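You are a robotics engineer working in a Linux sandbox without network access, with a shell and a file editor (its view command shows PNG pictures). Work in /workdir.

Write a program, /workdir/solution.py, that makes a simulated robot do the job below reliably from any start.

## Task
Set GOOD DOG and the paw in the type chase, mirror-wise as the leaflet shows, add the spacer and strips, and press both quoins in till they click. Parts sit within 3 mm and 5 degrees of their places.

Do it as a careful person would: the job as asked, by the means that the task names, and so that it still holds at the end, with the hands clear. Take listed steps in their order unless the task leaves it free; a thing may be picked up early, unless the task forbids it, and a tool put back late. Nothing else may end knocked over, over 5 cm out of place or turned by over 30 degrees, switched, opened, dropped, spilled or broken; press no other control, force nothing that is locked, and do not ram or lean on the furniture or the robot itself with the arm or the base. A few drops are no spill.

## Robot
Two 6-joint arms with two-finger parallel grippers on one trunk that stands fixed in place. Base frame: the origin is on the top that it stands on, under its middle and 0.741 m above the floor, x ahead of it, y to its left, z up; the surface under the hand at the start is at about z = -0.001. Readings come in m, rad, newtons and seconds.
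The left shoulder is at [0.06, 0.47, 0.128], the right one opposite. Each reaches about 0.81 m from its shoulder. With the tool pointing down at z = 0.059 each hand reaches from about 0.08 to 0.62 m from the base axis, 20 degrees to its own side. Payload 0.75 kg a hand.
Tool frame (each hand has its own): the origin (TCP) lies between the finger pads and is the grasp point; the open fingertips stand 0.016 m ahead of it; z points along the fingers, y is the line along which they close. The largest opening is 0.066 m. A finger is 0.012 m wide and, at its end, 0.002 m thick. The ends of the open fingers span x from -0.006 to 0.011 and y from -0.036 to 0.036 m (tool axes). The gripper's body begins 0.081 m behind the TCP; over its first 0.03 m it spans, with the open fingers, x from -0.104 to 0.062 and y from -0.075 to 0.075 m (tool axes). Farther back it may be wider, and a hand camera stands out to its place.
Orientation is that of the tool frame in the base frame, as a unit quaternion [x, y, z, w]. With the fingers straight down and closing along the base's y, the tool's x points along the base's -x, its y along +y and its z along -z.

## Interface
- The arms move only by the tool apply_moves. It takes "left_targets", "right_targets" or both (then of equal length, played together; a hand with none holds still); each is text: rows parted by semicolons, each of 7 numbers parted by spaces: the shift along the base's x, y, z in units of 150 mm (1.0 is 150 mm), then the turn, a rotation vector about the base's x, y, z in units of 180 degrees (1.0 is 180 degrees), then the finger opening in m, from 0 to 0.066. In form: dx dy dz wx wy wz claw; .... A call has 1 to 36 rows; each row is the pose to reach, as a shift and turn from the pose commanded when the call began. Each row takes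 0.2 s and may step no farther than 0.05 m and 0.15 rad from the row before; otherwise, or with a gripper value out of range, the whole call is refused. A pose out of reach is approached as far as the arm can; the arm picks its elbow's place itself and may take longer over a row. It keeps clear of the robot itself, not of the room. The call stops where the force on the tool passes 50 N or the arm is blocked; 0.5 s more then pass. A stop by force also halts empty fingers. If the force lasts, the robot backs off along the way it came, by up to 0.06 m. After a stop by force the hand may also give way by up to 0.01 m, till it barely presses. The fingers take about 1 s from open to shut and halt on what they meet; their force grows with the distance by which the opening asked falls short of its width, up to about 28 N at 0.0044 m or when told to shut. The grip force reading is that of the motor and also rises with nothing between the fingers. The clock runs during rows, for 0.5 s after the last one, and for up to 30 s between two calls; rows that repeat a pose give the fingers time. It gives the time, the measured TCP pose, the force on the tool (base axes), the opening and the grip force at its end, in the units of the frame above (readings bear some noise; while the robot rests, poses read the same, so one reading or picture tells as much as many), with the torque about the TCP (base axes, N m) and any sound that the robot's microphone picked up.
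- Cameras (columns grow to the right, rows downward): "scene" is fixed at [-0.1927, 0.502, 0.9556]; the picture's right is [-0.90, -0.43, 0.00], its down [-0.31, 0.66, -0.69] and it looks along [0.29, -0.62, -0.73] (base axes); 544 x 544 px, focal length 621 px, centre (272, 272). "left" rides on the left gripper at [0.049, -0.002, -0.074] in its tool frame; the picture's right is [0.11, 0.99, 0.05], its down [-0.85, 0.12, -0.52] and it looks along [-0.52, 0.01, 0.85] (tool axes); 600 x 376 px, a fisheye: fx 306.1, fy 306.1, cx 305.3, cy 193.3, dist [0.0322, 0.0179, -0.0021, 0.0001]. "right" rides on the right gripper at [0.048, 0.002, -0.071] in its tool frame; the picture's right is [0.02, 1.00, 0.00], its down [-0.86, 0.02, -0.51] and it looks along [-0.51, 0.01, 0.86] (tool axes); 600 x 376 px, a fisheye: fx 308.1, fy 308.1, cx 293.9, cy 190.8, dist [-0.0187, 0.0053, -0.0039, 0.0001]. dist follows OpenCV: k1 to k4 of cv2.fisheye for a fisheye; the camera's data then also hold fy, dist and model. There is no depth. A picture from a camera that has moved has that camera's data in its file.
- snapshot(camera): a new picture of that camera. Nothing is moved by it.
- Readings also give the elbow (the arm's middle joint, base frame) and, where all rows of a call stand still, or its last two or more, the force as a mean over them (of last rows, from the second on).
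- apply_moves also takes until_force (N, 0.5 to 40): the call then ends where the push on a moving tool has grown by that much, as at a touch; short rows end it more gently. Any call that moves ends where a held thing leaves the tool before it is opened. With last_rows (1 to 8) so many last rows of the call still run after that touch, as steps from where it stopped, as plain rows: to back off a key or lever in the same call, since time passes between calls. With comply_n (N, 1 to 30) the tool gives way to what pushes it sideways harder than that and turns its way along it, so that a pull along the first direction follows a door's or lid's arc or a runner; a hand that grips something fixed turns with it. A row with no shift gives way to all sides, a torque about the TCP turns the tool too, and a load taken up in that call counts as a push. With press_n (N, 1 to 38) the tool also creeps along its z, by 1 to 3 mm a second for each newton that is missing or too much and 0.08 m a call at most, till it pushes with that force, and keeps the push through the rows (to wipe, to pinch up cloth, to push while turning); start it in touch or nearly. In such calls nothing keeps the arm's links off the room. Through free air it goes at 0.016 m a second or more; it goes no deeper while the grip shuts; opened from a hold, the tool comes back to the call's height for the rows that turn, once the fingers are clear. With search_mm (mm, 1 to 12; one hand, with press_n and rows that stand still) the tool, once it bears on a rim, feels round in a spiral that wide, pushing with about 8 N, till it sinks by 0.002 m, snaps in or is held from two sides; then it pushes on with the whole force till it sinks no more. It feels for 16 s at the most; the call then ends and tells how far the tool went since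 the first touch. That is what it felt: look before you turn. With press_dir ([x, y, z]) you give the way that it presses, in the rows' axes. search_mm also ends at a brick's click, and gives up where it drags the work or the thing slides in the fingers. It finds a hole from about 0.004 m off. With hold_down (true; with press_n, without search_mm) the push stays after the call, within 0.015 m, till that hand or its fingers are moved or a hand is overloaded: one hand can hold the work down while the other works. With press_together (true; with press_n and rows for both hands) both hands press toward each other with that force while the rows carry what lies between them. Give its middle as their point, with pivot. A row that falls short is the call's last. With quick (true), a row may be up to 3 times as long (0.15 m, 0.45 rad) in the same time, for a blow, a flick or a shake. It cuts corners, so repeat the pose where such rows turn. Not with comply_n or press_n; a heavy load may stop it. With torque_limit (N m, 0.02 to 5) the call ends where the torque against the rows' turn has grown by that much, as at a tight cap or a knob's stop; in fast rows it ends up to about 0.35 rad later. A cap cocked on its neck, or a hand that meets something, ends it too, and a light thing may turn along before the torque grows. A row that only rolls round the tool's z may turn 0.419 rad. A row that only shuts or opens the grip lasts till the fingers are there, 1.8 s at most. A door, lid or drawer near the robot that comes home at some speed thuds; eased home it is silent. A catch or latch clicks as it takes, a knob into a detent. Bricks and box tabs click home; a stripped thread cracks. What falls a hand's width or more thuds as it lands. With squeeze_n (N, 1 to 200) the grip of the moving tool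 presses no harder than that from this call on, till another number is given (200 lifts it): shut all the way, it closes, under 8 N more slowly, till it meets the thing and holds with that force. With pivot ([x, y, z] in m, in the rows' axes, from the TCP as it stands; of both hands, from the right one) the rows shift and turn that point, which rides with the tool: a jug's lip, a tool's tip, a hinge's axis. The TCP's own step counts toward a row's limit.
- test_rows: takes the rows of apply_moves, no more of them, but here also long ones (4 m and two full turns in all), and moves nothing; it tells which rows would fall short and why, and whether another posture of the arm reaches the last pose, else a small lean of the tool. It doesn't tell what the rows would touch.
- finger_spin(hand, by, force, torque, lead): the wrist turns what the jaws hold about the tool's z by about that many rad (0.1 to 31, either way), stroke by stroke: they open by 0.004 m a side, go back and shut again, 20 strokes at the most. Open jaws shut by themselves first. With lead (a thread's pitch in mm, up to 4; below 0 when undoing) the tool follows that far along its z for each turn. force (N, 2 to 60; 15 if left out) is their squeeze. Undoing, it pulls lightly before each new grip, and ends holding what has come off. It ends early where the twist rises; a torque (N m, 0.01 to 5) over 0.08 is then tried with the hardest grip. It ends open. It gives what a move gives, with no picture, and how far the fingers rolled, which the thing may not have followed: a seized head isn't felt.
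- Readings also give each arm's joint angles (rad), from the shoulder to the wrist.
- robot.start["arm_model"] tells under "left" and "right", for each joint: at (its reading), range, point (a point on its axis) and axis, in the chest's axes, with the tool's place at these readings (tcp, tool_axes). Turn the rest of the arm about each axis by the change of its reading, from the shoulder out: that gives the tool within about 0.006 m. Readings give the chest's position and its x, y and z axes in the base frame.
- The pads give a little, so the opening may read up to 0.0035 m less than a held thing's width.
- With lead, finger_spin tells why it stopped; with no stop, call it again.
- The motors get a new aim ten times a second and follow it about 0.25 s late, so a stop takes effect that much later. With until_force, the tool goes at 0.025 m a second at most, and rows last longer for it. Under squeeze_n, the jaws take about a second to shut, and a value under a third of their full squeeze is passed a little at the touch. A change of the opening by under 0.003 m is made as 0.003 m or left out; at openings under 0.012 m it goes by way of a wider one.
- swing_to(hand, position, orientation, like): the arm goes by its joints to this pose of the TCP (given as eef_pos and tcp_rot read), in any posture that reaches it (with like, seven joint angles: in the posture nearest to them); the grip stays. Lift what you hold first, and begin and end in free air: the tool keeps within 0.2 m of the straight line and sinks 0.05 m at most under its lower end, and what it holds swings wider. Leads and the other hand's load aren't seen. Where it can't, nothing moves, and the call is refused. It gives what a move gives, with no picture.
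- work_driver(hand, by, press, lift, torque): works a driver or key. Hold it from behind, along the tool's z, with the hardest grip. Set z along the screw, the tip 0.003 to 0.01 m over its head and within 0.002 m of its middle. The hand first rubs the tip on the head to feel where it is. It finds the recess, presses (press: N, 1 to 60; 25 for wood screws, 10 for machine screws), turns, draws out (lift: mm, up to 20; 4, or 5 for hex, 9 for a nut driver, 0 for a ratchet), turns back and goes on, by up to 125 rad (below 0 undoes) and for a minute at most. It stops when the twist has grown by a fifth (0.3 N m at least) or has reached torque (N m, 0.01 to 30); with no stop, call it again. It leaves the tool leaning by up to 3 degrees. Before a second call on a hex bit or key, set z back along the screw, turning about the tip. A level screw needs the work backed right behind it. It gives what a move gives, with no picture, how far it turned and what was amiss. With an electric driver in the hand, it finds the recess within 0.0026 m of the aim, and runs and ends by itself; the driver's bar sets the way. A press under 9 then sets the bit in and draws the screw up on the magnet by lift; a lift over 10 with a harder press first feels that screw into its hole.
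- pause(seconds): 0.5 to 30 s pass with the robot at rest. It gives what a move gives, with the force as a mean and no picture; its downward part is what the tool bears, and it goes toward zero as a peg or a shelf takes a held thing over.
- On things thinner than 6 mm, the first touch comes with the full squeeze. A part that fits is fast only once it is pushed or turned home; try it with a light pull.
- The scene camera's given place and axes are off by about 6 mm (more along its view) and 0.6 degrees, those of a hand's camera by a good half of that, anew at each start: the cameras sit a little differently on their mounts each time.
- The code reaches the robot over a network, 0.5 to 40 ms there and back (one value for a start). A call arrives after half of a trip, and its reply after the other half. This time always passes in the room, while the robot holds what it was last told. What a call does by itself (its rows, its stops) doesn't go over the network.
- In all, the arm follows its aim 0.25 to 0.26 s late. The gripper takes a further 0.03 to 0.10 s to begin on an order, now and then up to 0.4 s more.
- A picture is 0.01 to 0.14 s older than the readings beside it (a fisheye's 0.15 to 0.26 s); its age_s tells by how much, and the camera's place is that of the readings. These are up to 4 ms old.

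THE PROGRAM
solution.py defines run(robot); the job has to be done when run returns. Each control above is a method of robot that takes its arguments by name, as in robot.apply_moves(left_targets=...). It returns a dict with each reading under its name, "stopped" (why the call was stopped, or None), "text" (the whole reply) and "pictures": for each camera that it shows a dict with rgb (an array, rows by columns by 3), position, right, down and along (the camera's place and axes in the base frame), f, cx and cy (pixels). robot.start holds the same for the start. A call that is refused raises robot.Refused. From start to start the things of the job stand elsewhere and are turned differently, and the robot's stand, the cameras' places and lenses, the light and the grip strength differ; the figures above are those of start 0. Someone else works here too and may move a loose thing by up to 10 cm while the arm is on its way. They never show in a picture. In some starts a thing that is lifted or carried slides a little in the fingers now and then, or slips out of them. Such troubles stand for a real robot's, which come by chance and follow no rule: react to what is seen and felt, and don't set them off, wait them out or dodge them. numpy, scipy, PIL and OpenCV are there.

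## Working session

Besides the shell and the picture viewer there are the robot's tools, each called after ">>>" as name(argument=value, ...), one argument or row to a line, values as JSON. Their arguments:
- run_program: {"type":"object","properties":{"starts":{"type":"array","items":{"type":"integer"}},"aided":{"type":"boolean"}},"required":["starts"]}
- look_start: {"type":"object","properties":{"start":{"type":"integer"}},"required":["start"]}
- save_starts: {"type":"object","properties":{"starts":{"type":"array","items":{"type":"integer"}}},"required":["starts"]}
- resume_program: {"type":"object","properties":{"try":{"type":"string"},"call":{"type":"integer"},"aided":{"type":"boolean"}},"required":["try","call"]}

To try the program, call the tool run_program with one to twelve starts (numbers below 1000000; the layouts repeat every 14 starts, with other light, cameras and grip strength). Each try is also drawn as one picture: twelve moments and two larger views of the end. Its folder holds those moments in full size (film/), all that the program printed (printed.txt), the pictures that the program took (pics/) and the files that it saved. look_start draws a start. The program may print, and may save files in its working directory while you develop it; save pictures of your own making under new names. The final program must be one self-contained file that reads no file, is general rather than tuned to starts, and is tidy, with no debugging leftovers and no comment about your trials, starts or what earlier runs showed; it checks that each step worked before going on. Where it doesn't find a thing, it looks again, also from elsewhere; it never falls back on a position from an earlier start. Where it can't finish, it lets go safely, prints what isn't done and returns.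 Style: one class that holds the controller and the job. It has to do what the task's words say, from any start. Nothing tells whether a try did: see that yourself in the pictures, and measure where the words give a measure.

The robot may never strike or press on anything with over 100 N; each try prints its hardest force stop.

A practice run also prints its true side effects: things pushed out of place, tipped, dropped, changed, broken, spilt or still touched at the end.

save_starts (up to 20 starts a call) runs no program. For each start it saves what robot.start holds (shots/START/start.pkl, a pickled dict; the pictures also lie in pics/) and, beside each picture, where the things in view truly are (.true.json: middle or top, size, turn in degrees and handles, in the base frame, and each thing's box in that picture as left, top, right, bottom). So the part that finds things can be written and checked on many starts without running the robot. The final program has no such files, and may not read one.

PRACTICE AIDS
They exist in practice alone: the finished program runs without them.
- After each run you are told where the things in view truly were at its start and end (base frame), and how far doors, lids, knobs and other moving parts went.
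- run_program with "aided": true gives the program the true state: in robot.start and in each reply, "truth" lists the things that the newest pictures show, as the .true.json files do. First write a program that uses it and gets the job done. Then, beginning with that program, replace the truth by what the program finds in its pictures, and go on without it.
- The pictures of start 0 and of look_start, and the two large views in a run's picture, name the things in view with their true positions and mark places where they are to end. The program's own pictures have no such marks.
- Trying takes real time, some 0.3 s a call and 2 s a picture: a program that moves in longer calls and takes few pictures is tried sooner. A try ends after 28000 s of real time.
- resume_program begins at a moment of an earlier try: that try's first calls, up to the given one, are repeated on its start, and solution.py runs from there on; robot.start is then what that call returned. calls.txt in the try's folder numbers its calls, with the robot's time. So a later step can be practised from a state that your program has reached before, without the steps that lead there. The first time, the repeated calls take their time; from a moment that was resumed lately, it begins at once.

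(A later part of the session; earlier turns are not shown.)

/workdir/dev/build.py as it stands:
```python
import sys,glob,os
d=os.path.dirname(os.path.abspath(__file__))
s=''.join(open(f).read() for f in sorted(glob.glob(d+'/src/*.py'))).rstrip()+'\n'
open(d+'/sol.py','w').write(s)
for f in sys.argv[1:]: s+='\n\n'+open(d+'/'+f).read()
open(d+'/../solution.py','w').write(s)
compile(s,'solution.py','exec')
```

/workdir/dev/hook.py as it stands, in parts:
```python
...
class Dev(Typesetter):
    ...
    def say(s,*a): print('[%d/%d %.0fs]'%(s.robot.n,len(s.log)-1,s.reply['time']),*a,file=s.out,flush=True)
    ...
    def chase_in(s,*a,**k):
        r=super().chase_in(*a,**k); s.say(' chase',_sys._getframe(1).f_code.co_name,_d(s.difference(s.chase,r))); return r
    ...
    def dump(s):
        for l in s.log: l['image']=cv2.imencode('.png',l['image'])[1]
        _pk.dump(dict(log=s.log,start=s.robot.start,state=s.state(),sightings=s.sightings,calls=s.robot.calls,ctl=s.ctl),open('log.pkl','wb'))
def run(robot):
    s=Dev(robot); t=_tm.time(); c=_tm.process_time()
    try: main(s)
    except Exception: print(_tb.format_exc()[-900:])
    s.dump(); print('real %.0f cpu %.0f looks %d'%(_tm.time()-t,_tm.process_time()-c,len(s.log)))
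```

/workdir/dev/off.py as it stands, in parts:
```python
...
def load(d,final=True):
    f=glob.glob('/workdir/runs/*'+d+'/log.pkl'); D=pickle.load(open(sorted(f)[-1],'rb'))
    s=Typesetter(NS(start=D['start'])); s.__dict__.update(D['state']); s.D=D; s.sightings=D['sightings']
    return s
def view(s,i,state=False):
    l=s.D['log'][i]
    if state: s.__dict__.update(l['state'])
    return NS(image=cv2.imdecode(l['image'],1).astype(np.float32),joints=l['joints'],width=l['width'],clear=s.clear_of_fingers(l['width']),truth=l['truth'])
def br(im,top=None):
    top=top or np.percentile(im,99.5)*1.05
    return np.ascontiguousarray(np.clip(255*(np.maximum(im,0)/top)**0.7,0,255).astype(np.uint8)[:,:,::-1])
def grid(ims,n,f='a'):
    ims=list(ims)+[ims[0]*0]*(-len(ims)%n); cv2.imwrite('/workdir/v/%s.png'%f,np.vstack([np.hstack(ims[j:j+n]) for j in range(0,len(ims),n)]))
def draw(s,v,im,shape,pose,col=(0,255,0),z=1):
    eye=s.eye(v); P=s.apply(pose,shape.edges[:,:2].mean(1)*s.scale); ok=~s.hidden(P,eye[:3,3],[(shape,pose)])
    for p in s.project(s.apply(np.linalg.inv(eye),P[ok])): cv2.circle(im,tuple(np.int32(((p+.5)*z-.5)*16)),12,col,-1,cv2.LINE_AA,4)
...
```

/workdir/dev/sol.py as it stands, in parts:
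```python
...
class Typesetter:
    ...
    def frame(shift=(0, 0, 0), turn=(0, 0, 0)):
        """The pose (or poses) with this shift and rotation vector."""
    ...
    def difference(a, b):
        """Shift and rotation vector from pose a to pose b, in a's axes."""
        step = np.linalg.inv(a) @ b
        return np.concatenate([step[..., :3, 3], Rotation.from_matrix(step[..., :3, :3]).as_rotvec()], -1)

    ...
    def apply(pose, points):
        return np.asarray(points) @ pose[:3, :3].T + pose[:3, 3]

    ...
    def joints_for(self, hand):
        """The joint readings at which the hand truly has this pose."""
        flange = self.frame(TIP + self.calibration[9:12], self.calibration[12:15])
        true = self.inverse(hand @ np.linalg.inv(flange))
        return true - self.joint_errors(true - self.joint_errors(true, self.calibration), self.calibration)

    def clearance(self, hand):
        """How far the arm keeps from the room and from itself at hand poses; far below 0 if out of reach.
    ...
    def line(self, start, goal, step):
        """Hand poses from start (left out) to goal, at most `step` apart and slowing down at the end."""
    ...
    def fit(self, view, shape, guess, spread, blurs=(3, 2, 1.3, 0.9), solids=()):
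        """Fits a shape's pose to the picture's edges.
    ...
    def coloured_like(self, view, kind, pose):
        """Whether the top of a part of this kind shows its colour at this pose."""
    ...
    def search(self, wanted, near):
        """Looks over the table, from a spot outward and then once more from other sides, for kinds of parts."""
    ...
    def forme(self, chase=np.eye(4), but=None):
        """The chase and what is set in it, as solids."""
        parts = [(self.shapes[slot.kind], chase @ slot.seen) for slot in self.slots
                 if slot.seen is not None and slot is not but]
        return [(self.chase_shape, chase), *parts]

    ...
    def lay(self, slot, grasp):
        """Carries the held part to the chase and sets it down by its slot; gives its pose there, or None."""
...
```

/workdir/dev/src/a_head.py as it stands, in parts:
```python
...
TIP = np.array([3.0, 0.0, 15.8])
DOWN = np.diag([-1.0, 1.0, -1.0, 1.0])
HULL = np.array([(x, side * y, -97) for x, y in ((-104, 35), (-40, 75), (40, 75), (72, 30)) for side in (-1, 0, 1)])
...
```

```bash
cd /workdir/dev; sed -i "s/except Exception: print(_tb.format_exc()\[-900:\])/except Exception as e: print(repr(e)[:150]); s.say(_tb.format_exc())/" hook.py; cd ..; tail -12 runs/020_start4/trace.txt | cut -c1-200; echo; tail -8 runs/020_start8/trace.txt | cut -c1-150; echo; sed -n '/FILL short strip/,$p' runs/020_start5/trace.txt | grep -v "settle\|travel" | head -40 | cut -c1-150; grep -h "TEXT\|FAILED" runs/020_*/trace.txt | cut -c1-200
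```

```text
[42/20 54s] plan D [ 192. -404.    4.] cost 1.7 tilt 12 yaw -72 clear 15
[43/20 55s] TEXT ["right hand out of reach, approached as far as the arm can: row 1 (row 1: the arm would meet the robot's body; short by 0.012 m and 0.087 rad)"]
[43/20 55s]  mv approach.travel [ 6.3 23.1  1.3] w66.1 FAILED
[44/21 55s] meas approach D ('0.86/1.00', '-0.0 -0.0 -0.1 -0.0 0.0 -0.1')
[44/21 55s] plan D [ 192. -404.    4.] cost 1.7 tilt 12 yaw -72 clear 15
[45/21 56s] TEXT ["right hand out of reach, approached as far as the arm can: row 1 (row 1: the arm would meet the robot's body; short by 0.012 m and 0.087 rad)"]
[45/21 56s]  mv approach.travel [ 6.3 23.1  1.3] w66.1 FAILED
[46/22 56s] meas approach D ('0.86/1.00', '-0.0 -0.0 -0.1 -0.0 -0.0 -0.0')
[46/22 56s] plan D [ 192. -404.    4.] cost 1.7 tilt 12 yaw -72 clear 15
[47/22 56s] TEXT ["right hand out of reach, approached as far as the arm can: row 1 (row 1: the arm would meet the robot's body; short by 0.012 m and 0.087 rad)"]
[47/22 56s]  mv approach.travel [ 6.4 23.1  1.3] w66.1 FAILED
[48/23 56s] meas approach D ('0.87/1.00', '-0.0 -0.0 -0.1 -0.0 0.0 -0.0')

[342/78 580s] plan D [ 165. -386.    2.] cost 2.0 tilt 18 yaw -16 clear 12
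[343/78 581s] TEXT ["right hand out of reach, approached as far as the arm can: row 1 (row 1: the arm would meet the robot's body; short by 0.011 m an
[343/78 581s]  mv approach.travel [ 4.9 -0.3 18.6] w66.0 FAILED
[344/79 581s] meas approach D ('0.94/1.00', '-0.0 0.0 -0.1 0.0 0.0 -0.0')
[344/79 581s] plan D [ 165. -386.    2.] cost 2.0 tilt 18 yaw -16 clear 12
[345/79 582s] TEXT ["right hand out of reach, approached as far as the arm can: row 1 (row 1: the arm would meet the robot's body; short by 0.01 m and
[345/79 582s]  mv approach.travel [ 4.9 -0.4 18.8] w66.0 FAILED
[346/80 582s] meas approach D ('0.94/1.00', '-0.0 0.0 -0.0 0.0 0.0 -0.0')

[346/76 604s] FILL short strip
[346/76 604s] plan short strip [ 232. -299.    1.] cost 1.7 tilt 0 yaw 49 clear 43
[348/77 607s] meas approach short strip ('0.90/1.00', '0.1 0.0 -0.2 0.0 -0.1 0.0')
[348/77 607s] plan short strip [ 231. -299.   -0.] cost 1.5 tilt 0 yaw 49 clear 43
[352/77 614s]  mv pick [ 0.8 -1.3  0.5] w12.2 
[354/78 617s] meas lay short strip ('0.90/0.54', '-0.2 -0.2 0.5 -0.1 -0.4 -0.0')
[354/78 617s]  chase lay -0.0 -1.6 0.6 0.0 -0.1 -0.0
[358/78 624s]  mv lay [-0.5  0.1  0.1] w12.2 
[359/78 625s]  mv lay [-0.3 -0.5  0.7] w12.2 
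[361/78 629s]  mv let_go [ 1.1 -0.1  0.3] w17.3 
[362/78 630s]  mv let_go [ 1.3 -0.4  0.9] w65.8 
[363/79 630s]  chase check 0.3 -1.5 1.4 0.1 -0.1 0.1
[363/79 630s] meas check short strip ('0.85/1.00', '1.0 0.7 -1.2 0.0 -0.1 -0.3')
[363/79 630s]  pusher [0. 1.] [  3.6 -18.7  -1.2] [  0.  -34.4  11. ]
[365/80 635s]  chase push 0.3 0.3 -0.2 -0.3 0.3 -0.1
[368/80 641s]  mv push [-2.   1.3 -0.4] w66.0 
[369/80 643s]  mv push [-0.6  0.1 -0.6] w65.8 
[369/80 643s]  pusher [-1. -0.] [ 3.6  0.  -1.2] [10.8  0.   9. ]
[371/81 648s]  chase push -0.1 -0.4 -0.6 -0.1 -0.1 0.2
[375/81 655s]  mv push [-0.8 -2.1 -0.5] w66.0 
[376/81 657s]  mv push [ 0.4 -0.5 -0.9] w65.8 
[378/82 661s]  chase check -0.0 -0.1 0.5 -0.1 -0.1 0.1
[378/82 661s] meas check short strip ('0.62/0.71', '0.2 -1.0 0.0 -0.0 -0.0 -2.7')
[378/82 661s]  pusher [0. 1.] [-1.  -0.2 -1.2] [  0.  -34.7   7. ]
[380/83 664s]  chase push 0.3 -0.1 0.4 -0.3 0.3 0.0
[384/83 670s]  mv push [-1.3  1.6 -0.4] w66.0 
[385/83 672s]  mv push [-0.7 -1.1 -0.6] w65.8 
[385/83 672s]  pusher [-1. -0.] [-1.   0.  -1.2] [12.2  0.   7. ]
[387/84 677s]  chase push 0.1 -0.4 0.1 -0.2 -0.1 0.2
[390/84 682s]  mv push [-0.5 -0.5 -0.7] w66.0 
[391/84 684s]  mv push [ 0.8 -0.1  0.5] w65.8 
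[393/85 688s]  chase check -0.1 0.3 0.3 -0.1 -0.1 0.0
[393/85 688s] meas check short strip ('0.64/0.75', '0.0 -1.4 -0.0 0.0 -0.0 0.1')
[393/85 688s]  pusher [0. 1.] [-1.4  0.  -1.2] [  0.  -34.7   7. ]
[395/86 691s]  chase push -0.1 -0.1 0.2 -0.2 0.3 0.1
[398/86 695s]  mv push [-1.4  1.7  0.5] w66.0 
[399/86 697s]  mv push [0.8 0.  0. ] w65.8 
[399/86 697s]  pusher [-1. -0.] [-1.4  0.  -1.2] [12.2  0.   7. ]
[401/87 703s]  chase push 0.1 -0.5 0.1 -0.2 -0.1 0.1
[404/87 707s]  mv push [ 1.  -0.9  0.8] w66.0 
[446/92 781s] TEXT ['heard: snap']
[474/96 827s] TEXT ['heard: snap']
[423/92 760s] TEXT ['heard: snap']
[449/96 800s] TEXT ['heard: snap']
[434/93 775s] TEXT ['heard: snap']
[464/97 822s] TEXT ['heard: snap']
[29/13 49s] TEXT ["right hand out of reach, approached as far as the arm can: row 24 (row 24: the arm would meet the robot's body; short by 0.01 m and 0.052 rad)"]
[29/13 49s]  mv approach.travel [ 6.7 24.9  1.2] w66.1 FAILED
[31/14 50s] TEXT ["right hand out of reach, approached as far as the arm can: row 1 (row 1: the arm would meet the robot's body; short by 0.013 m and 0.087 rad)"]
[31/14 50s]  mv approach.travel [ 7.3 24.2  1. ] w66.1 FAILED
[33/15 51s] TEXT ["right hand out of reach, approached as far as the arm can: row 1 (row 1: the arm would meet the robot's body; short by 0.013 m and 0.087 rad)"]
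[33/15 51s]  mv approach.travel [ 6.4 23.3  1. ] w66.1 FAILED
[35/16 52s] TEXT ["right hand out of reach, approached as far as the arm can: row 1 (row 1: the arm would meet the robot's body; short by 0.013 m and 0.087 rad)"]
[35/16 52s]  mv approach.travel [ 6.4 23.2  1.4] w66.1 FAILED
[37/17 52s] TEXT ["right hand out of reach, approached as far as the arm can: row 1 (row 1: the arm would meet the robot's body; short by 0.012 m and 0.087 rad)"]
[37/17 52s]  mv approach.travel [ 6.5 23.1  1.3] w66.1 FAILED
[39/18 53s] TEXT ["right hand out of reach, approached as far as the arm can: row 1 (row 1: the arm would meet the robot's body; short by 0.012 m and 0.087 rad)"]
[39/18 53s]  mv approach.travel [ 6.3 23.1  1.3] w66.1 FAILED
[41/19 54s] TEXT ["right hand out of reach, approached as far as the arm can: row 1 (row 1: the arm would meet the robot's body; short by 0.012 m and 0.087 rad)"]
[41/19 54s]  mv approach.travel [ 6.3 23.1  1.3] w66.1 FAILED
[43/20 55s] TEXT ["right hand out of reach, approached as far as the arm can: row 1 (row 1: the arm would meet the robot's body; short by 0.012 m and 0.087 rad)"]
[43/20 55s]  mv approach.travel [ 6.3 23.1  1.3] w66.1 FAILED
[45/21 56s] TEXT ["right hand out of reach, approached as far as the arm can: row 1 (row 1: the arm would meet the robot's body; short by 0.012 m and 0.087 rad)"]
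[45/21 56s]  mv approach.travel [ 6.3 23.1  1.3] w66.1 FAILED
[47/22 56s] TEXT ["right hand out of reach, approached as far as the arm can: row 1 (row 1: the arm would meet the robot's body; short by 0.012 m and 0.087 rad)"]
[47/22 56s]  mv approach.travel [ 6.4 23.1  1.3] w66.1 FAILED
[315/70 560s] TEXT ["right hand out of reach, approached as far as the arm can: row 1 (row 1: the arm would meet the robot's body; short by 0.005 m and 0.0 rad)"]
[315/70 560s]  mv pick.settle [11.9 -3.  23.2] w39.9 FAILED
[316/70 561s] TEXT ["right hand out of reach, approached as far as the arm can: row 5 (row 5: the arm would meet the robot's body; short by 0.004 m and 0.0 rad)"]
[316/70 561s]  mv pick.settle [ 7.9 -2.2 18.7] w39.9 FAILED
[317/70 562s] TEXT ["right hand out of reach, approached as far as the arm can: row 2 (row 2: the arm would meet the robot's body; short by 0.003 m and 0.0 rad)"]
[317/70 562s]  mv pick.settle [ 7.9 -2.2 18.7] w39.9 FAILED
[318/70 563s] TEXT ["right hand out of reach, approached as far as the arm can: row 2 (row 2: the arm would meet the robot's body; short by 0.004 m and 0.0 rad)"]
[318/70 563s]  mv pick.settle [ 7.9 -2.2 18.7] w39.9 FAILED
[319/70 564s] TEXT ["right hand out of reach, approached as far as the arm can: row 1 (row 1: the arm would meet the robot's body; short by 0.005 m and 0.0 rad)"]
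[319/70 564s]  mv pick.settle [11.7 -3.3 31. ] w39.9 FAILED
[320/70 565s] TEXT ["right hand out of reach, approached as far as the arm can: row 2 (row 2: the arm would meet the robot's body; short by 0.004 m and 0.0 rad)"]
[320/70 565s]  mv pick.settle [11.7 -3.3 31. ] w39.9 FAILED
[321/70 566s] TEXT ["right hand out of reach, approached as far as the arm can: row 2 (row 2: the arm would meet the robot's body; short by 0.004 m and 0.0 rad)"]
[321/70 566s]  mv pick.settle [11.7 -3.3 31. ] w39.9 FAILED
[322/70 567s] TEXT ["right hand out of reach, approached as far as the arm can: row 2 (row 2: the arm would meet the robot's body; short by 0.004 m and 0.0 rad)"]
[322/70 567s]  mv pick.settle [11.7 -3.3 31. ] w39.9 FAILED
[327/70 574s] TEXT ["right hand out of reach, approached as far as the arm can: row 2 (row 2: the arm would meet the robot's body; short by 0.012 m and 0.017 rad)"]
[327/70 574s]  mv approach.travel [ 5.  -0.4 19. ] w66.0 FAILED
[329/71 575s] TEXT ["right hand out of reach, approached as far as the arm can: row 1 (row 1: the arm would meet the robot's body; short by 0.012 m and 0.017 rad)"]
[329/71 575s]  mv approach.travel [ 5.1 -0.6 19.8] w66.0 FAILED
[331/72 576s] TEXT ["right hand out of reach, approached as far as the arm can: row 1 (row 1: the arm would meet the robot's body; short by 0.01 m and 0.017 rad)"]
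[331/72 576s]  mv approach.travel [ 4.9 -0.3 18.8] w66.0 FAILED
[333/73 577s] TEXT ["right hand out of reach, approached as far as the arm can: row 1 (row 1: the arm would meet the robot's body; short by 0.011 m and 0.017 rad)"]
[333/73 577s]  mv approach.travel [ 4.9 -0.3 19. ] w66.0 FAILED
[335/74 578s] TEXT ["right hand out of reach, approached as far as the arm can: row 1 (row 1: the arm would meet the robot's body; short by 0.01 m and 0.017 rad)"]
[335/74 578s]  mv approach.travel [ 4.9 -0.3 18.7] w66.0 FAILED
[337/75 579s] TEXT ["right hand out of reach, approached as far as the arm can: row 1 (row 1: the arm would meet the robot's body; short by 0.01 m and 0.017 rad)"]
[337/75 579s]  mv approach.travel [ 4.9 -0.4 18.6] w66.0 FAILED
[339/76 580s] TEXT ["right hand out of reach, approached as far as the arm can: row 1 (row 1: the arm would meet the robot's body; short by 0.011 m and 0.017 rad)"]
[339/76 580s]  mv approach.travel [ 4.9 -0.3 18.7] w66.0 FAILED
[341/77 580s] TEXT ["right hand out of reach, approached as far as the arm can: row 1 (row 1: the arm would meet the robot's body; short by 0.01 m and 0.017 rad)"]
[341/77 580s]  mv approach.travel [ 4.9 -0.3 18.7] w66.0 FAILED
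[343/78 581s] TEXT ["right hand out of reach, approached as far as the arm can: row 1 (row 1: the arm would meet the robot's body; short by 0.011 m and 0.017 rad)"]
[343/78 581s]  mv approach.travel [ 4.9 -0.3 18.6] w66.0 FAILED
[345/79 582s] TEXT ["right hand out of reach, approached as far as the arm can: row 1 (row 1: the arm would meet the robot's body; short by 0.01 m and 0.017 rad)"]
[345/79 582s]  mv approach.travel [ 4.9 -0.4 18.8] w66.0 FAILED
```

```bash
cd /workdir/dev; cat > t.py <<'E'
from off import *
ims=[]
for nm,i in (('020_start5',82),('020_start1',-1)):
    s=load(nm); v=view(s,i,True); im=cv2.resize(br(v.image),None,fx=2,fy=2,interpolation=cv2.INTER_CUBIC)
    ch=s.chase_in(v); sl=[x for x in s.slots if x.seen is not None]
    for x in sl:
        f=s.fit(v,s.shapes[x.kind],ch@x.seen,(3,3,1,.01,.01,.05),(4,3,2,1.3,.9),s.forme(ch,x))
        g=s.fit(v,s.shapes[x.kind],ch@x.seen,(3,3,1,.01,.01,.05),(1.3,.9),s.forme(ch,x))
        print(x.kind,'%.2f %.2f'%(f.support,f.share),s.coloured_like(v,x.kind,f.pose),s.difference(ch@x.pose,f.pose)[[0,1,2,5]],'| %.2f'%g.support,s.difference(ch@x.pose,g.pose)[[0,1,2,5]])
        draw(s,v,im,s.shapes[x.kind],f.pose,z=2)
    ims.append(im[:620,250:950])
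grid(ims,2)
E
python3 t.py
```

```text
D 0.79 0.84 True [-0.7   0.08 -1.46  0.  ] | 0.79 [-0.63  0.08 -1.46  0.  ]
O 0.78 0.84 True [ 0.54 -0.11 -0.51 -0.  ] | 0.81 [ 0.68 -0.11 -0.43 -0.  ]
O 0.87 0.85 True [ 0.6  -0.06 -1.08  0.  ] | 0.88 [ 0.58 -0.07 -1.04  0.  ]
G 0.89 0.84 True [ 0.61 -0.14 -1.09 -0.01] | 0.89 [ 0.61 -0.14 -1.09 -0.01]
spacer 0.95 0.65 True [-0.   -0.04 -0.88 -0.  ] | 0.95 [ 0.16 -0.06 -0.84  0.  ]
paw 0.73 0.89 True [-0.46 -0.35 -1.2  -0.01] | 0.72 [-0.37 -0.35 -1.14 -0.  ]
G 0.87 0.86 True [ 0.66  0.09 -0.6  -0.  ] | 0.87 [ 0.65  0.09 -0.6  -0.  ]
O 0.89 0.86 True [ 0.54  0.09 -0.71 -0.01] | 0.89 [ 0.53  0.07 -0.73 -0.01]
D 0.86 0.84 True [ 0.49  0.1  -0.76 -0.02] | 0.86 [ 0.5   0.1  -0.74 -0.02]
short strip 0.62 0.71 True [ 0.18 -1.01 -1.2  -0.05] | 0.72 [ 0.22  0.17 -1.08 -0.  ]
D 0.83 0.74 True [ 0.24 -0.39 -0.23  0.02] | 0.86 [ 0.55 -0.45  0.04  0.  ]
O 0.84 0.76 True [ 0.13 -0.29 -0.32  0.02] | 0.84 [ 0.16 -0.29 -0.29  0.02]
O 0.88 0.79 True [ 0.04 -0.32 -0.14  0.  ] | 0.89 [ 0.   -0.31 -0.22  0.  ]
G 0.92 0.86 True [-0.01 -0.28 -0.1  -0.01] | 0.92 [-0.01 -0.28 -0.11 -0.01]
spacer 0.97 0.50 True [-0.19  0.07 -0.41  0.  ] | 0.97 [-0.2   0.1  -0.42  0.  ]
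paw 0.78 0.89 True [-0.44 -0.2  -1.34 -0.01] | 0.79 [-0.38 -0.2  -1.29 -0.01]
G 0.87 0.84 True [ 0.08 -0.14 -0.66  0.01] | 0.87 [ 0.08 -0.14 -0.67  0.01]
O 0.91 0.84 True [ 0.1  -0.13 -0.15  0.  ] | 0.91 [ 0.1  -0.13 -0.15  0.  ]
D 0.92 1.00 True [-0.04 -0.11 -0.56 -0.  ] | 0.92 [-0.04 -0.11 -0.56 -0.  ]
short strip 0.96 0.41 True [-0.04 -0.49 -0.91 -0.01] | 0.96 [-0.03 -0.52 -0.88 -0.01]
long strip 0.89 0.56 True [ 0.14 -0.17 -0.61  0.  ] | 0.92 [ 0.3  -0.09 -0.42  0.  ]
short quoin 0.00 0.00 True [ 0.4  -0.18  0.3  -0.  ] | 0.00 [ 0.4  -0.18  0.3  -0.  ]
long quoin 0.85 0.73 True [ 0.11 -0.11 -0.22  0.01] | 0.85 [ 0.12 -0.11 -0.21  0.01]
```

View /workdir/v/a.png

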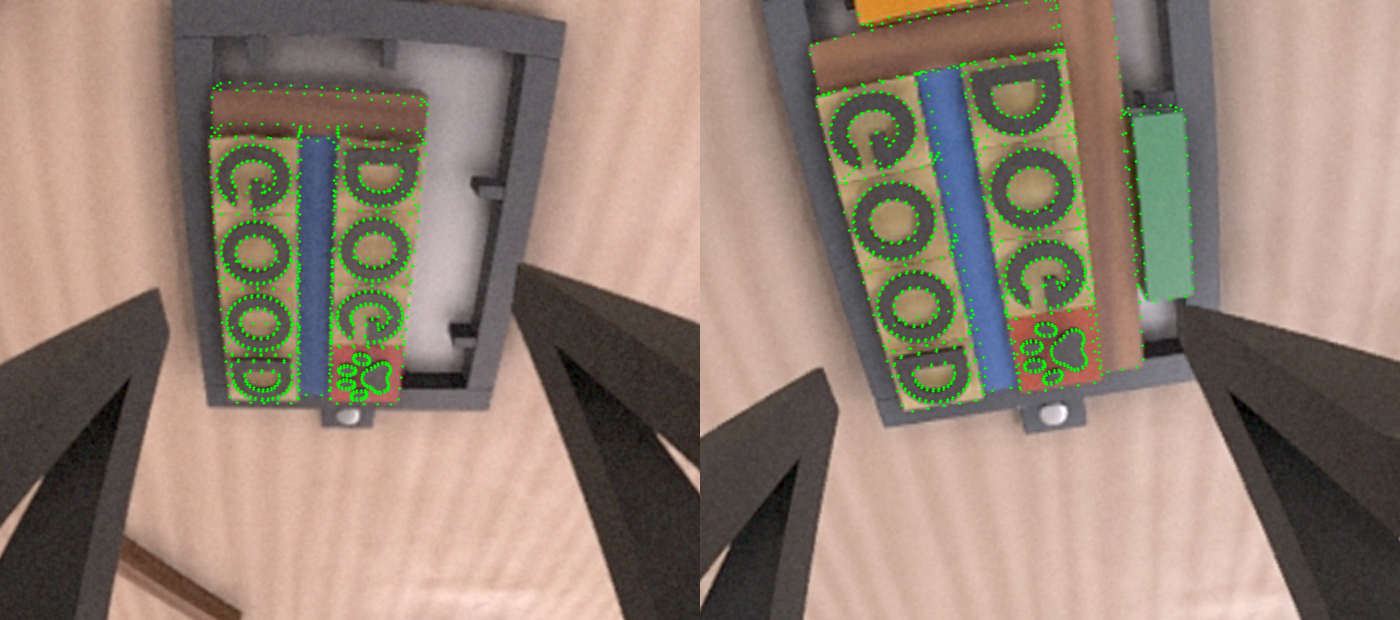

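```bash
cd /workdir/dev; cat > x3.py <<'E'
def row(s,c):
    t=Rotation.from_matrix(c[:3,:3]@s.command[:3,:3].T).as_rotvec()
    return ' '.join('%.6f'%v for v in (*(c[:3,3]-s.command[:3,3])/150,*t/np.pi,0.066))
def main(s):
    rng=np.random.default_rng(1); out=[]; t0=_tm.time()
    while len(out)<1500 and _tm.time()-t0<400:
        p=np.array([rng.uniform(-20,260),rng.uniform(-480,130),rng.uniform(10,60)])
        h=s.frame(p,Z*rng.uniform(-np.pi,np.pi))@s.frame(turn=Y*rng.uniform(-.7,.7))@DOWN
        c=s.clearance(h); b=s.apply(h,HULL)
        near=min(np.linalg.norm((b-s.shoulder)[:,:2],axis=1).min()-65,np.linalg.norm(b[:,:2],axis=1).min()-40)
        if c<-25 or near>70: continue
        tool=h@s.frame(-TIP)
        r=s.robot.test_rows(right_targets=row(s,tool))
        out.append((h,r['text']))
        if len(out)<3: s.say({k:v for k,v in r.items() if k not in('pictures','truth')})
    s.robot.calls=[]; _pk.dump(out,open('probe.pkl','wb')); print(len(out))
E
python3 build.py hook.py x3.py
```

```text
(no output)
```

>>> run_program(
  starts=[0],
  aided=true,
)

```text
start 0: the program ran to its end; ended at 5 s after 1500 calls; force stops 0; side effects: none; picture: runs/021_start0/film.png
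truly, at the start (base frame, m): letter d block middle [0.051, -0.312, 0.011], turned -123.0 degrees; letter o block middle [0.186, -0.051, 0.011], turned 4.0 degrees; letter o block middle [0.133, -0.235, 0.011], turned 125.0 degrees; letter g block middle [0.165, 0.053, 0.011], turned -81.0 degrees; paw type block middle [0.085, -0.152, 0.011], turned 91.0 degrees; letter g block middle [0.233, 0.0, 0.011], turned -164.0 degrees; letter o block middle [0.109, -0.053, 0.011], turned -102.0 degrees; letter d block middle [0.232, -0.398, 0.011], turned -2.0 degrees; blue line spacer middle [0.334, 0.039, 0.008], turned -100.0 degrees; short wooden strip middle [0.196, -0.267, 0.008], turned -66.0 degrees; long wooden strip middle [0.39, 0.029, 0.008], turned -82.0 degrees; short quoin middle [0.391, -0.221, 0.011], turned -68.0 degrees; long quoin middle [0.31, -0.426, 0.011], turned -102.0 degrees; carousel deck middle [0.322, 0.398, 0.093], turned -93.0 degrees; carousel ceiling middle [0.431, 0.577, 0.015], turned -93.0 degrees; carousel pole middle [0.243, 0.55, 0.061], turned -93.0 degrees
truly, at the end (base frame, m): letter d block middle [0.051, -0.312, 0.011], turned -123.0 degrees; letter o block middle [0.186, -0.051, 0.011], turned 4.0 degrees; letter o block middle [0.133, -0.235, 0.011], turned 125.0 degrees; letter g block middle [0.165, 0.053, 0.011], turned -81.0 degrees; paw type block middle [0.085, -0.152, 0.011], turned 91.0 degrees; letter g block middle [0.233, 0.0, 0.011], turned -164.0 degrees; letter o block middle [0.109, -0.053, 0.011], turned -102.0 degrees; letter d block middle [0.232, -0.398, 0.011], turned -2.0 degrees; blue line spacer middle [0.334, 0.039, 0.008], turned -100.0 degrees; short wooden strip middle [0.196, -0.267,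 0.008], turned -66.0 degrees; long wooden strip middle [0.39, 0.029, 0.008], turned -82.0 degrees; short quoin middle [0.391, -0.221, 0.011], turned -68.0 degrees; long quoin middle [0.31, -0.426, 0.011], turned -102.0 degrees; carousel deck middle [0.322, 0.398, 0.093], turned -93.0 degrees; carousel ceiling middle [0.431, 0.577, 0.015], turned -93.0 degrees; carousel pole middle [0.243, 0.55, 0.061], turned -93.0 degrees
1500
real 110 cpu 2 looks 0
```

```bash
cd /workdir/dev; cut -c1-900 ../runs/021*/trace.txt; python3 - <<'E'
import pickle,re,collections
o=pickle.load(open('../runs/021_start0/probe.pkl','rb'))
for k,v in collections.Counter(re.sub(r'-?[\d.]+','N',t) for h,t in o).most_common(8): print(v,k[:400])
E
```

```text
[1/-1 0s] {'stopped': None, 'text': 'every row is in reach', 'every row is in reach': ''}
[2/-1 0s] {'stopped': None, 'text': 'every row is in reach', 'every row is in reach': ''}
798 every row is in reach
247 right hand would fall short: row N (row N: the arm would meet the robot's body; short by N m and N rad; no clear posture reaches the last pose from here)
208 right hand would fall short: row N (row N: joint N at its end (N is at the shoulder); short by N m and N rad; another posture of the arm reaches the last pose)
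138 right hand would fall short: row N (row N: the arm would meet the robot's body; short by N m and N rad; no clear posture reaches the last pose from here; it does with the tool turned by [N, N, N] rad about the base axes)
66 right hand would fall short: row N (row N: joint N at its end (N is at the shoulder); short by N m and N rad; no clear posture reaches the last pose from here)
30 right hand would fall short: row N (row N: joint N at its end (N is at the shoulder); short by N m and N rad; no clear posture reaches the last pose from here; it does with the tool turned by [N, N, N] rad about the base axes)
13 right hand would fall short: row N (row N: the arm would meet the robot's body; short by N m and N rad; another posture of the arm reaches the last pose)
```

```bash
cd /workdir/dev; cat > t.py <<'E'
from off import *
from scipy.optimize import minimize
s=load('020_start1'); print(s.shoulder)
o=pickle.load(open('../runs/021_start0/probe.pkl','rb'))
o=[(h,t) for h,t in o if 'every row' in t or ('body' in t and 'no clear' in t)]
H=np.array([h for h,t in o]); ok=np.array(['every' in t for h,t in o])
pts=lambda P:H[:,None,:3,3]+P@np.swapaxes(H[:,:3,:3],1,2)
B=pts(HULL); a=np.linalg.norm((B-s.shoulder)[...,:2],axis=2).min(1)-65; b=np.linalg.norm(B[...,:2],axis=2).min(1)-40
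for nm,d,m in (('base',a,a<b),('mast',b,b<=a)):
    print(nm,[(lo,int((m&(d>lo)&(d<lo+10)&~ok).sum()),int((m&(d>lo)&(d<lo+10)).sum())) for lo in range(-30,70,10)])
im=np.full((700,1300,3),255,np.uint8)
P=lambda p:(int(300-p[1]*1.8),int(560-p[0]*1.8))
for h,k in zip(H,ok):
    w=s.apply(h,(0,0,-110)); cv2.circle(im,P(w),3,(0,160,0) if k else (0,0,255),-1); cv2.line(im,P(w),P(s.apply(h,(8,0,-110))),(0,160,0) if k else (0,0,255))
cv2.circle(im,P(s.shoulder),int(65*1.8),(0,0,0)); cv2.circle(im,P((0,0)),72,(0,0,0))
grid([im],1)
E
python3 t.py
```

```text
[  60.1 -470.1  127.9]
base [(-30, 20, 20), (-20, 34, 34), (-10, 27, 28), (0, 25, 28), (10, 24, 35), (20, 24, 55), (30, 16, 51), (40, 6, 52), (50, 1, 71), (60, 0, 55)]
mast [(-30, 40, 48), (-20, 89, 129), (-10, 55, 105), (0, 21, 97), (10, 1, 62), (20, 2, 67), (30, 0, 67), (40, 0, 67), (50, 0, 54), (60, 0, 58)]
```

View /workdir/v/a.png

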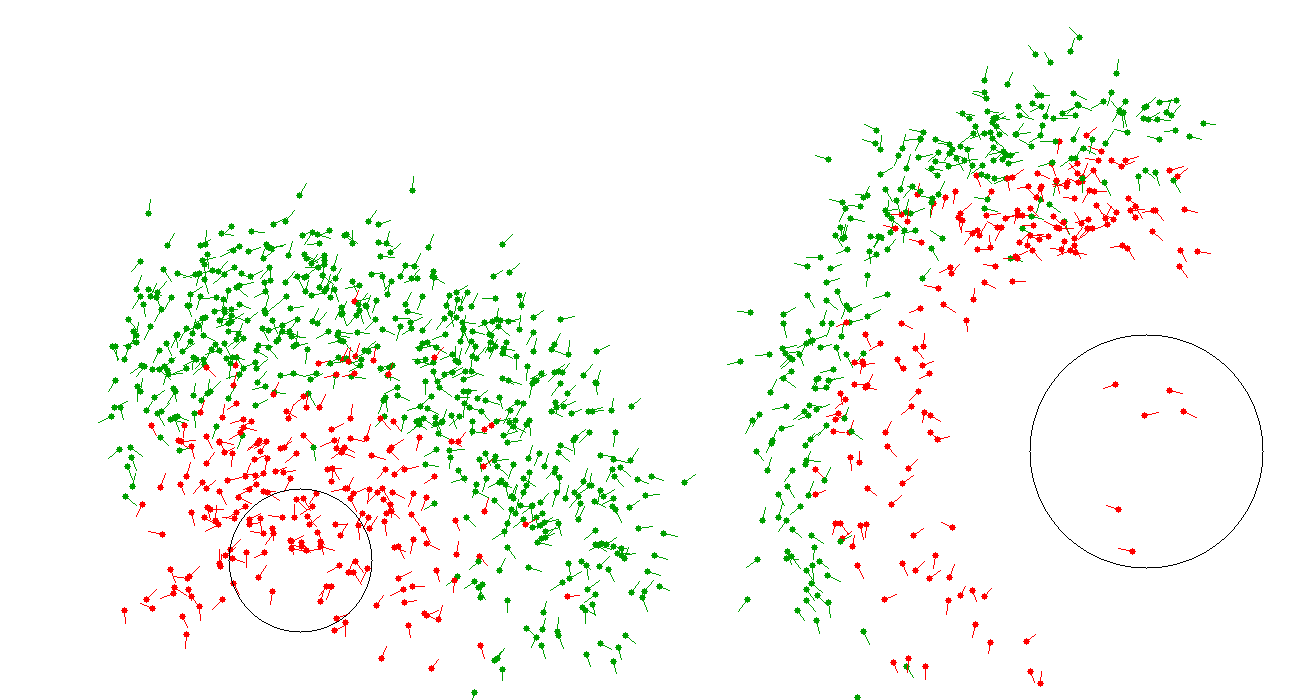

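```bash
cd /workdir/dev; cat >> t.py <<'E'
J=s.joints_for(H)
for nm,m,c in (('base',a<b,s.shoulder),('mast',b<=a,np.zeros(3))):
    def gap(p):
        P=np.array([(p[0],0,p[1]),(p[2],p[3],p[4]),(p[2],-p[3],p[4]),(p[5],0,p[6]),(0,0,p[7]),(0,30,0),(0,-30,0)]); r=p[[8,9,9,10,11,12,12]]
        return np.linalg.norm((pts(P)[m]-c)[...,:2],axis=2)-r
    p0=np.array([50,-100,0,50,-100,-60,-110,-220,100,100,100,100,100.]); 
    if nm=='mast': p0[8:]-=40
    def loss(p,T):
        g=gap(p); d=-T*np.log(np.exp(-g/T).sum(1)); return np.log1p(np.logaddexp(0,-d*np.where(ok[m],1,-1)/3)).sum()+((p-p0)**2).sum()/3000
    p=p0
    for T in (8,3,1): p=minimize(loss,p,args=(T,)).x
    g=gap(p); d=g.min(1); print(nm,p.round(),np.bincount(g.argmin(1)[~ok[m]],minlength=7))
    print([(lo,int(((d>lo)&(d<lo+5)&~ok[m]).sum()),int(((d>lo)&(d<lo+5)).sum())) for lo in range(-20,40,5)])
E
python3 t.py | tail -4
```

```text
base [  40.  -99.   -4.   32.  -61.  -36. -169. -224.   90.  142.  134.   93.  118.] [ 0 55 64 13  3 26 16]
[(-20, 17, 17), (-15, 11, 12), (-10, 17, 18), (-5, 20, 29), (0, 6, 21), (5, 2, 29), (10, 3, 26), (15, 1, 16), (20, 0, 31), (25, 0, 23), (30, 0, 34), (35, 0, 19)]
mast [  40. -111.   -3.   22.  -56.  -73. -173. -169.   49.   77.   48.   64.   52.] [ 1 87 62 22 28  6  2]
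[(-20, 15, 16), (-15, 15, 16), (-10, 12, 13), (-5, 12, 13), (0, 6, 20), (5, 1, 26), (10, 2, 30), (15, 0, 34), (20, 0, 27), (25, 0, 32), (30, 0, 34), (35, 0, 27)]
```

```bash
cd /workdir/dev; cat >> t.py <<'E'
S=np.array([(-4,28,-60,45),(-4,-28,-60,45),(-45,0,-170,30),(0,30,0,20),(0,-30,0,20),(50,0,-100,15)])
for c,r in ((s.shoulder,101),(np.zeros(3),31)):
    d=(np.linalg.norm((pts(S[:,:3])-c)[...,:2],axis=2)-S[:,3]-r).min(1); m=(a<b)==(r>50)
    print([(lo,int((m&(d>lo)&(d<lo+5)&~ok).sum()),int((m&(d>lo)&(d<lo+5)).sum())) for lo in range(-20,40,5)])
E
python3 t.py | tail -2
cat > stat.py <<'E'
import sys,glob,re,numpy as np,collections
np.set_printoptions(suppress=True,linewidth=200,precision=1)
mv=collections.defaultdict(list); ch=collections.defaultdict(list)
for f in sorted(glob.glob('/workdir/runs/%s*/trace.txt'%sys.argv[1])):
    L=open(f).read().split('\n')
    for i,l in enumerate(L):
        m=re.search(r' mv (\S+) \[(.*?)\]',l)
        if m and 'FAILED' not in l:
            k=m[1]
            if 'settle' in k: k+='.last' if k not in L[i+1] else ''
            elif ' mv '+k+' ' in L[i+1]: k+='.1'
            mv[k].append([float(x) for x in m[2].split()])
        m=re.search(r' chase (\S+) (.*)',l)
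        if m and l[0]=='[': ch[m[1]].append([float(x) for x in m[2].split()])
        m=re.search(r"meas lay .*\('(.*?)', '(.*?)'",l)
        if m: ch['held'].append([float(x) for x in m[2].split()])
for D in (mv,ch):
    for k,v in sorted(D.items()): v=np.array(v); print('%-18s %4d'%(k,len(v)),'mean',v.mean(0),'sd',v.std(0),'max',abs(v).max(0))
E
mv stat.py stats.py; python3 stats.py 020; grep -c "meas lay.*None" ../runs/020*/trace.txt;  grep "meas.*None" ../runs/020*/trace.txt
```

```text
[(-20, 10, 10), (-15, 23, 28), (-10, 14, 20), (-5, 14, 22), (0, 5, 27), (5, 2, 26), (10, 2, 18), (15, 0, 22), (20, 0, 32), (25, 0, 27), (30, 0, 30), (35, 0, 20)]
[(-20, 14, 16), (-15, 12, 13), (-10, 20, 20), (-5, 7, 19), (0, 3, 15), (5, 1, 26), (10, 3, 30), (15, 1, 30), (20, 1, 30), (25, 0, 29), (30, 0, 39), (35, 0, 31)]
approach.travel      60 mean [0.  0.3 0.3] sd [0.9 0.7 1. ] max [2.7 1.8 5. ]
find_chase            6 mean [-0.2 -0.1 -0.5] sd [0.6 0.4 0.6] max [0.9 0.7 1.4]
find_chase.1         60 mean [ 0.2  0.2 -0.5] sd [0.6 0.8 0.7] max [1.7 2.4 3. ]
lay                  57 mean [-0.   0.   0.4] sd [0.5 0.5 0.6] max [1.3 1.1 2.6]
lay.1                57 mean [-0.2  0.  -0.1] sd [0.5 0.6 0.8] max [1.2 1.7 4. ]
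lay.settle           66 mean [ 0.2 -0.1  0.1] sd [0.6 0.8 1. ] max [2.  1.7 2.6]
lay.settle.last      57 mean [ 0. -0.  0.] sd [0.4 0.3 0.5] max [1.2 0.7 1.4]
lay.travel           57 mean [0.2 0.2 0.3] sd [0.8 0.8 0.8] max [2.3 1.9 2. ]
let_go               58 mean [-0.1 -0.1  0. ] sd [0.5 0.4 0.7] max [1.3 1.1 1.9]
let_go.1             58 mean [ 0.1 -0.   0. ] sd [0.5 0.7 0.7] max [1.1 1.7 1.5]
look_at.travel       67 mean [-0.   0.2  0.2] sd [0.6 0.6 0.8] max [1.6 1.6 2.7]
look_at.travel.1     53 mean [ 0.  -0.1 -0. ] sd [0.7 0.6 0.7] max [1.6 1.4 1.8]
pick                 57 mean [-0.1  0.1  0.2] sd [0.6 0.7 1.2] max [1.8 1.6 4.4]
pick.settle         172 mean [ 0.1  0.1 -0.2] sd [0.9 0.9 1.6] max [2.5 3.8 5.4]
pick.settle.last     57 mean [0.1 0.1 0.1] sd [0.5 0.6 0.8] max [1.2 2.5 2.8]
press                12 mean [-0.1 -0.   0.1] sd [0.4 0.6 0.4] max [0.7 1.8 1. ]
press.settle          5 mean [ 0.  -0.2  0.4] sd [1.1 0.6 0.9] max [1.8 1.3 1.8]
press.settle.last     6 mean [ 0.1  0.1 -0.1] sd [0.3 0.6 0.3] max [0.7 1.  0.5]
press.travel          6 mean [0.1 0.2 0.3] sd [0.4 0.5 0.5] max [0.7 1.2 1. ]
push                115 mean [-0.2  0.  -0.4] sd [0.6 0.7 0.7] max [2.2 2.  2.1]
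push.1              115 mean [-0.6 -0.7 -0.4] sd [1.6 1.5 0.8] max [4.5 3.  2.7]
push.settle         138 mean [ 0.   0.1 -0.1] sd [0.7 0.7 0.9] max [2.1 2.  3. ]
push.settle.last    115 mean [0.1 0.1 0. ] sd [0.5 0.5 0.6] max [1.2 1.2 1.6]
push.travel         115 mean [0.  0.1 0.1] sd [0.7 0.7 0.8] max [1.5 2.2 3.1]
check               118 mean [ 0.   0.   0.2  0.  -0.  -0. ] sd [0.2 0.3 0.3 0.1 0.1 0.1] max [0.8 1.5 1.4 0.2 0.2 0.4]
held                 57 mean [-0.   0.1  0.7 -0.1  0.1 -0.1] sd [0.3 0.3 0.7 0.7 0.7 0.4] max [0.7 0.7 2.4 2.9 2.4 1. ]
lay                  57 mean [-0.   0.1  0.2  0.  -0.  -0. ] sd [0.3 0.4 0.3 0.1 0.1 0.1] max [0.7 1.6 0.7 0.2 0.2 0.4]
press                 6 mean [ 0.   0.4  0.  -0.  -0.1 -0. ] sd [0.4 0.5 0.3 0.1 0.1 0.2] max [0.6 1.2 0.6 0.2 0.1 0.3]
push                115 mean [ 0.2  0.1  0.1 -0.  -0.  -0. ] sd [0.3 0.3 0.3 0.1 0.1 0.1] max [1.1 1.  0.8 0.3 0.3 0.3]
../runs/020_start1/trace.txt:0
../runs/020_start11/trace.txt:0
../runs/020_start2/trace.txt:0
../runs/020_start4/trace.txt:0
../runs/020_start5/trace.txt:0
../runs/020_start8/trace.txt:0
../runs/020_start1/trace.txt:[478/97 834s] meas check short quoin None
../runs/020_start11/trace.txt:[453/97 807s] meas check short strip None
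../runs/020_start11/trace.txt:[453/97 807s] meas check short quoin None
../runs/020_start2/trace.txt:[48/23 72s] meas approach D None
../runs/020_start2/trace.txt:[468/98 830s] meas check short strip None
../runs/020_start2/trace.txt:[468/98 830s] meas check short quoin None
../runs/020_start8/trace.txt:[41/19 66s] meas approach D None
```

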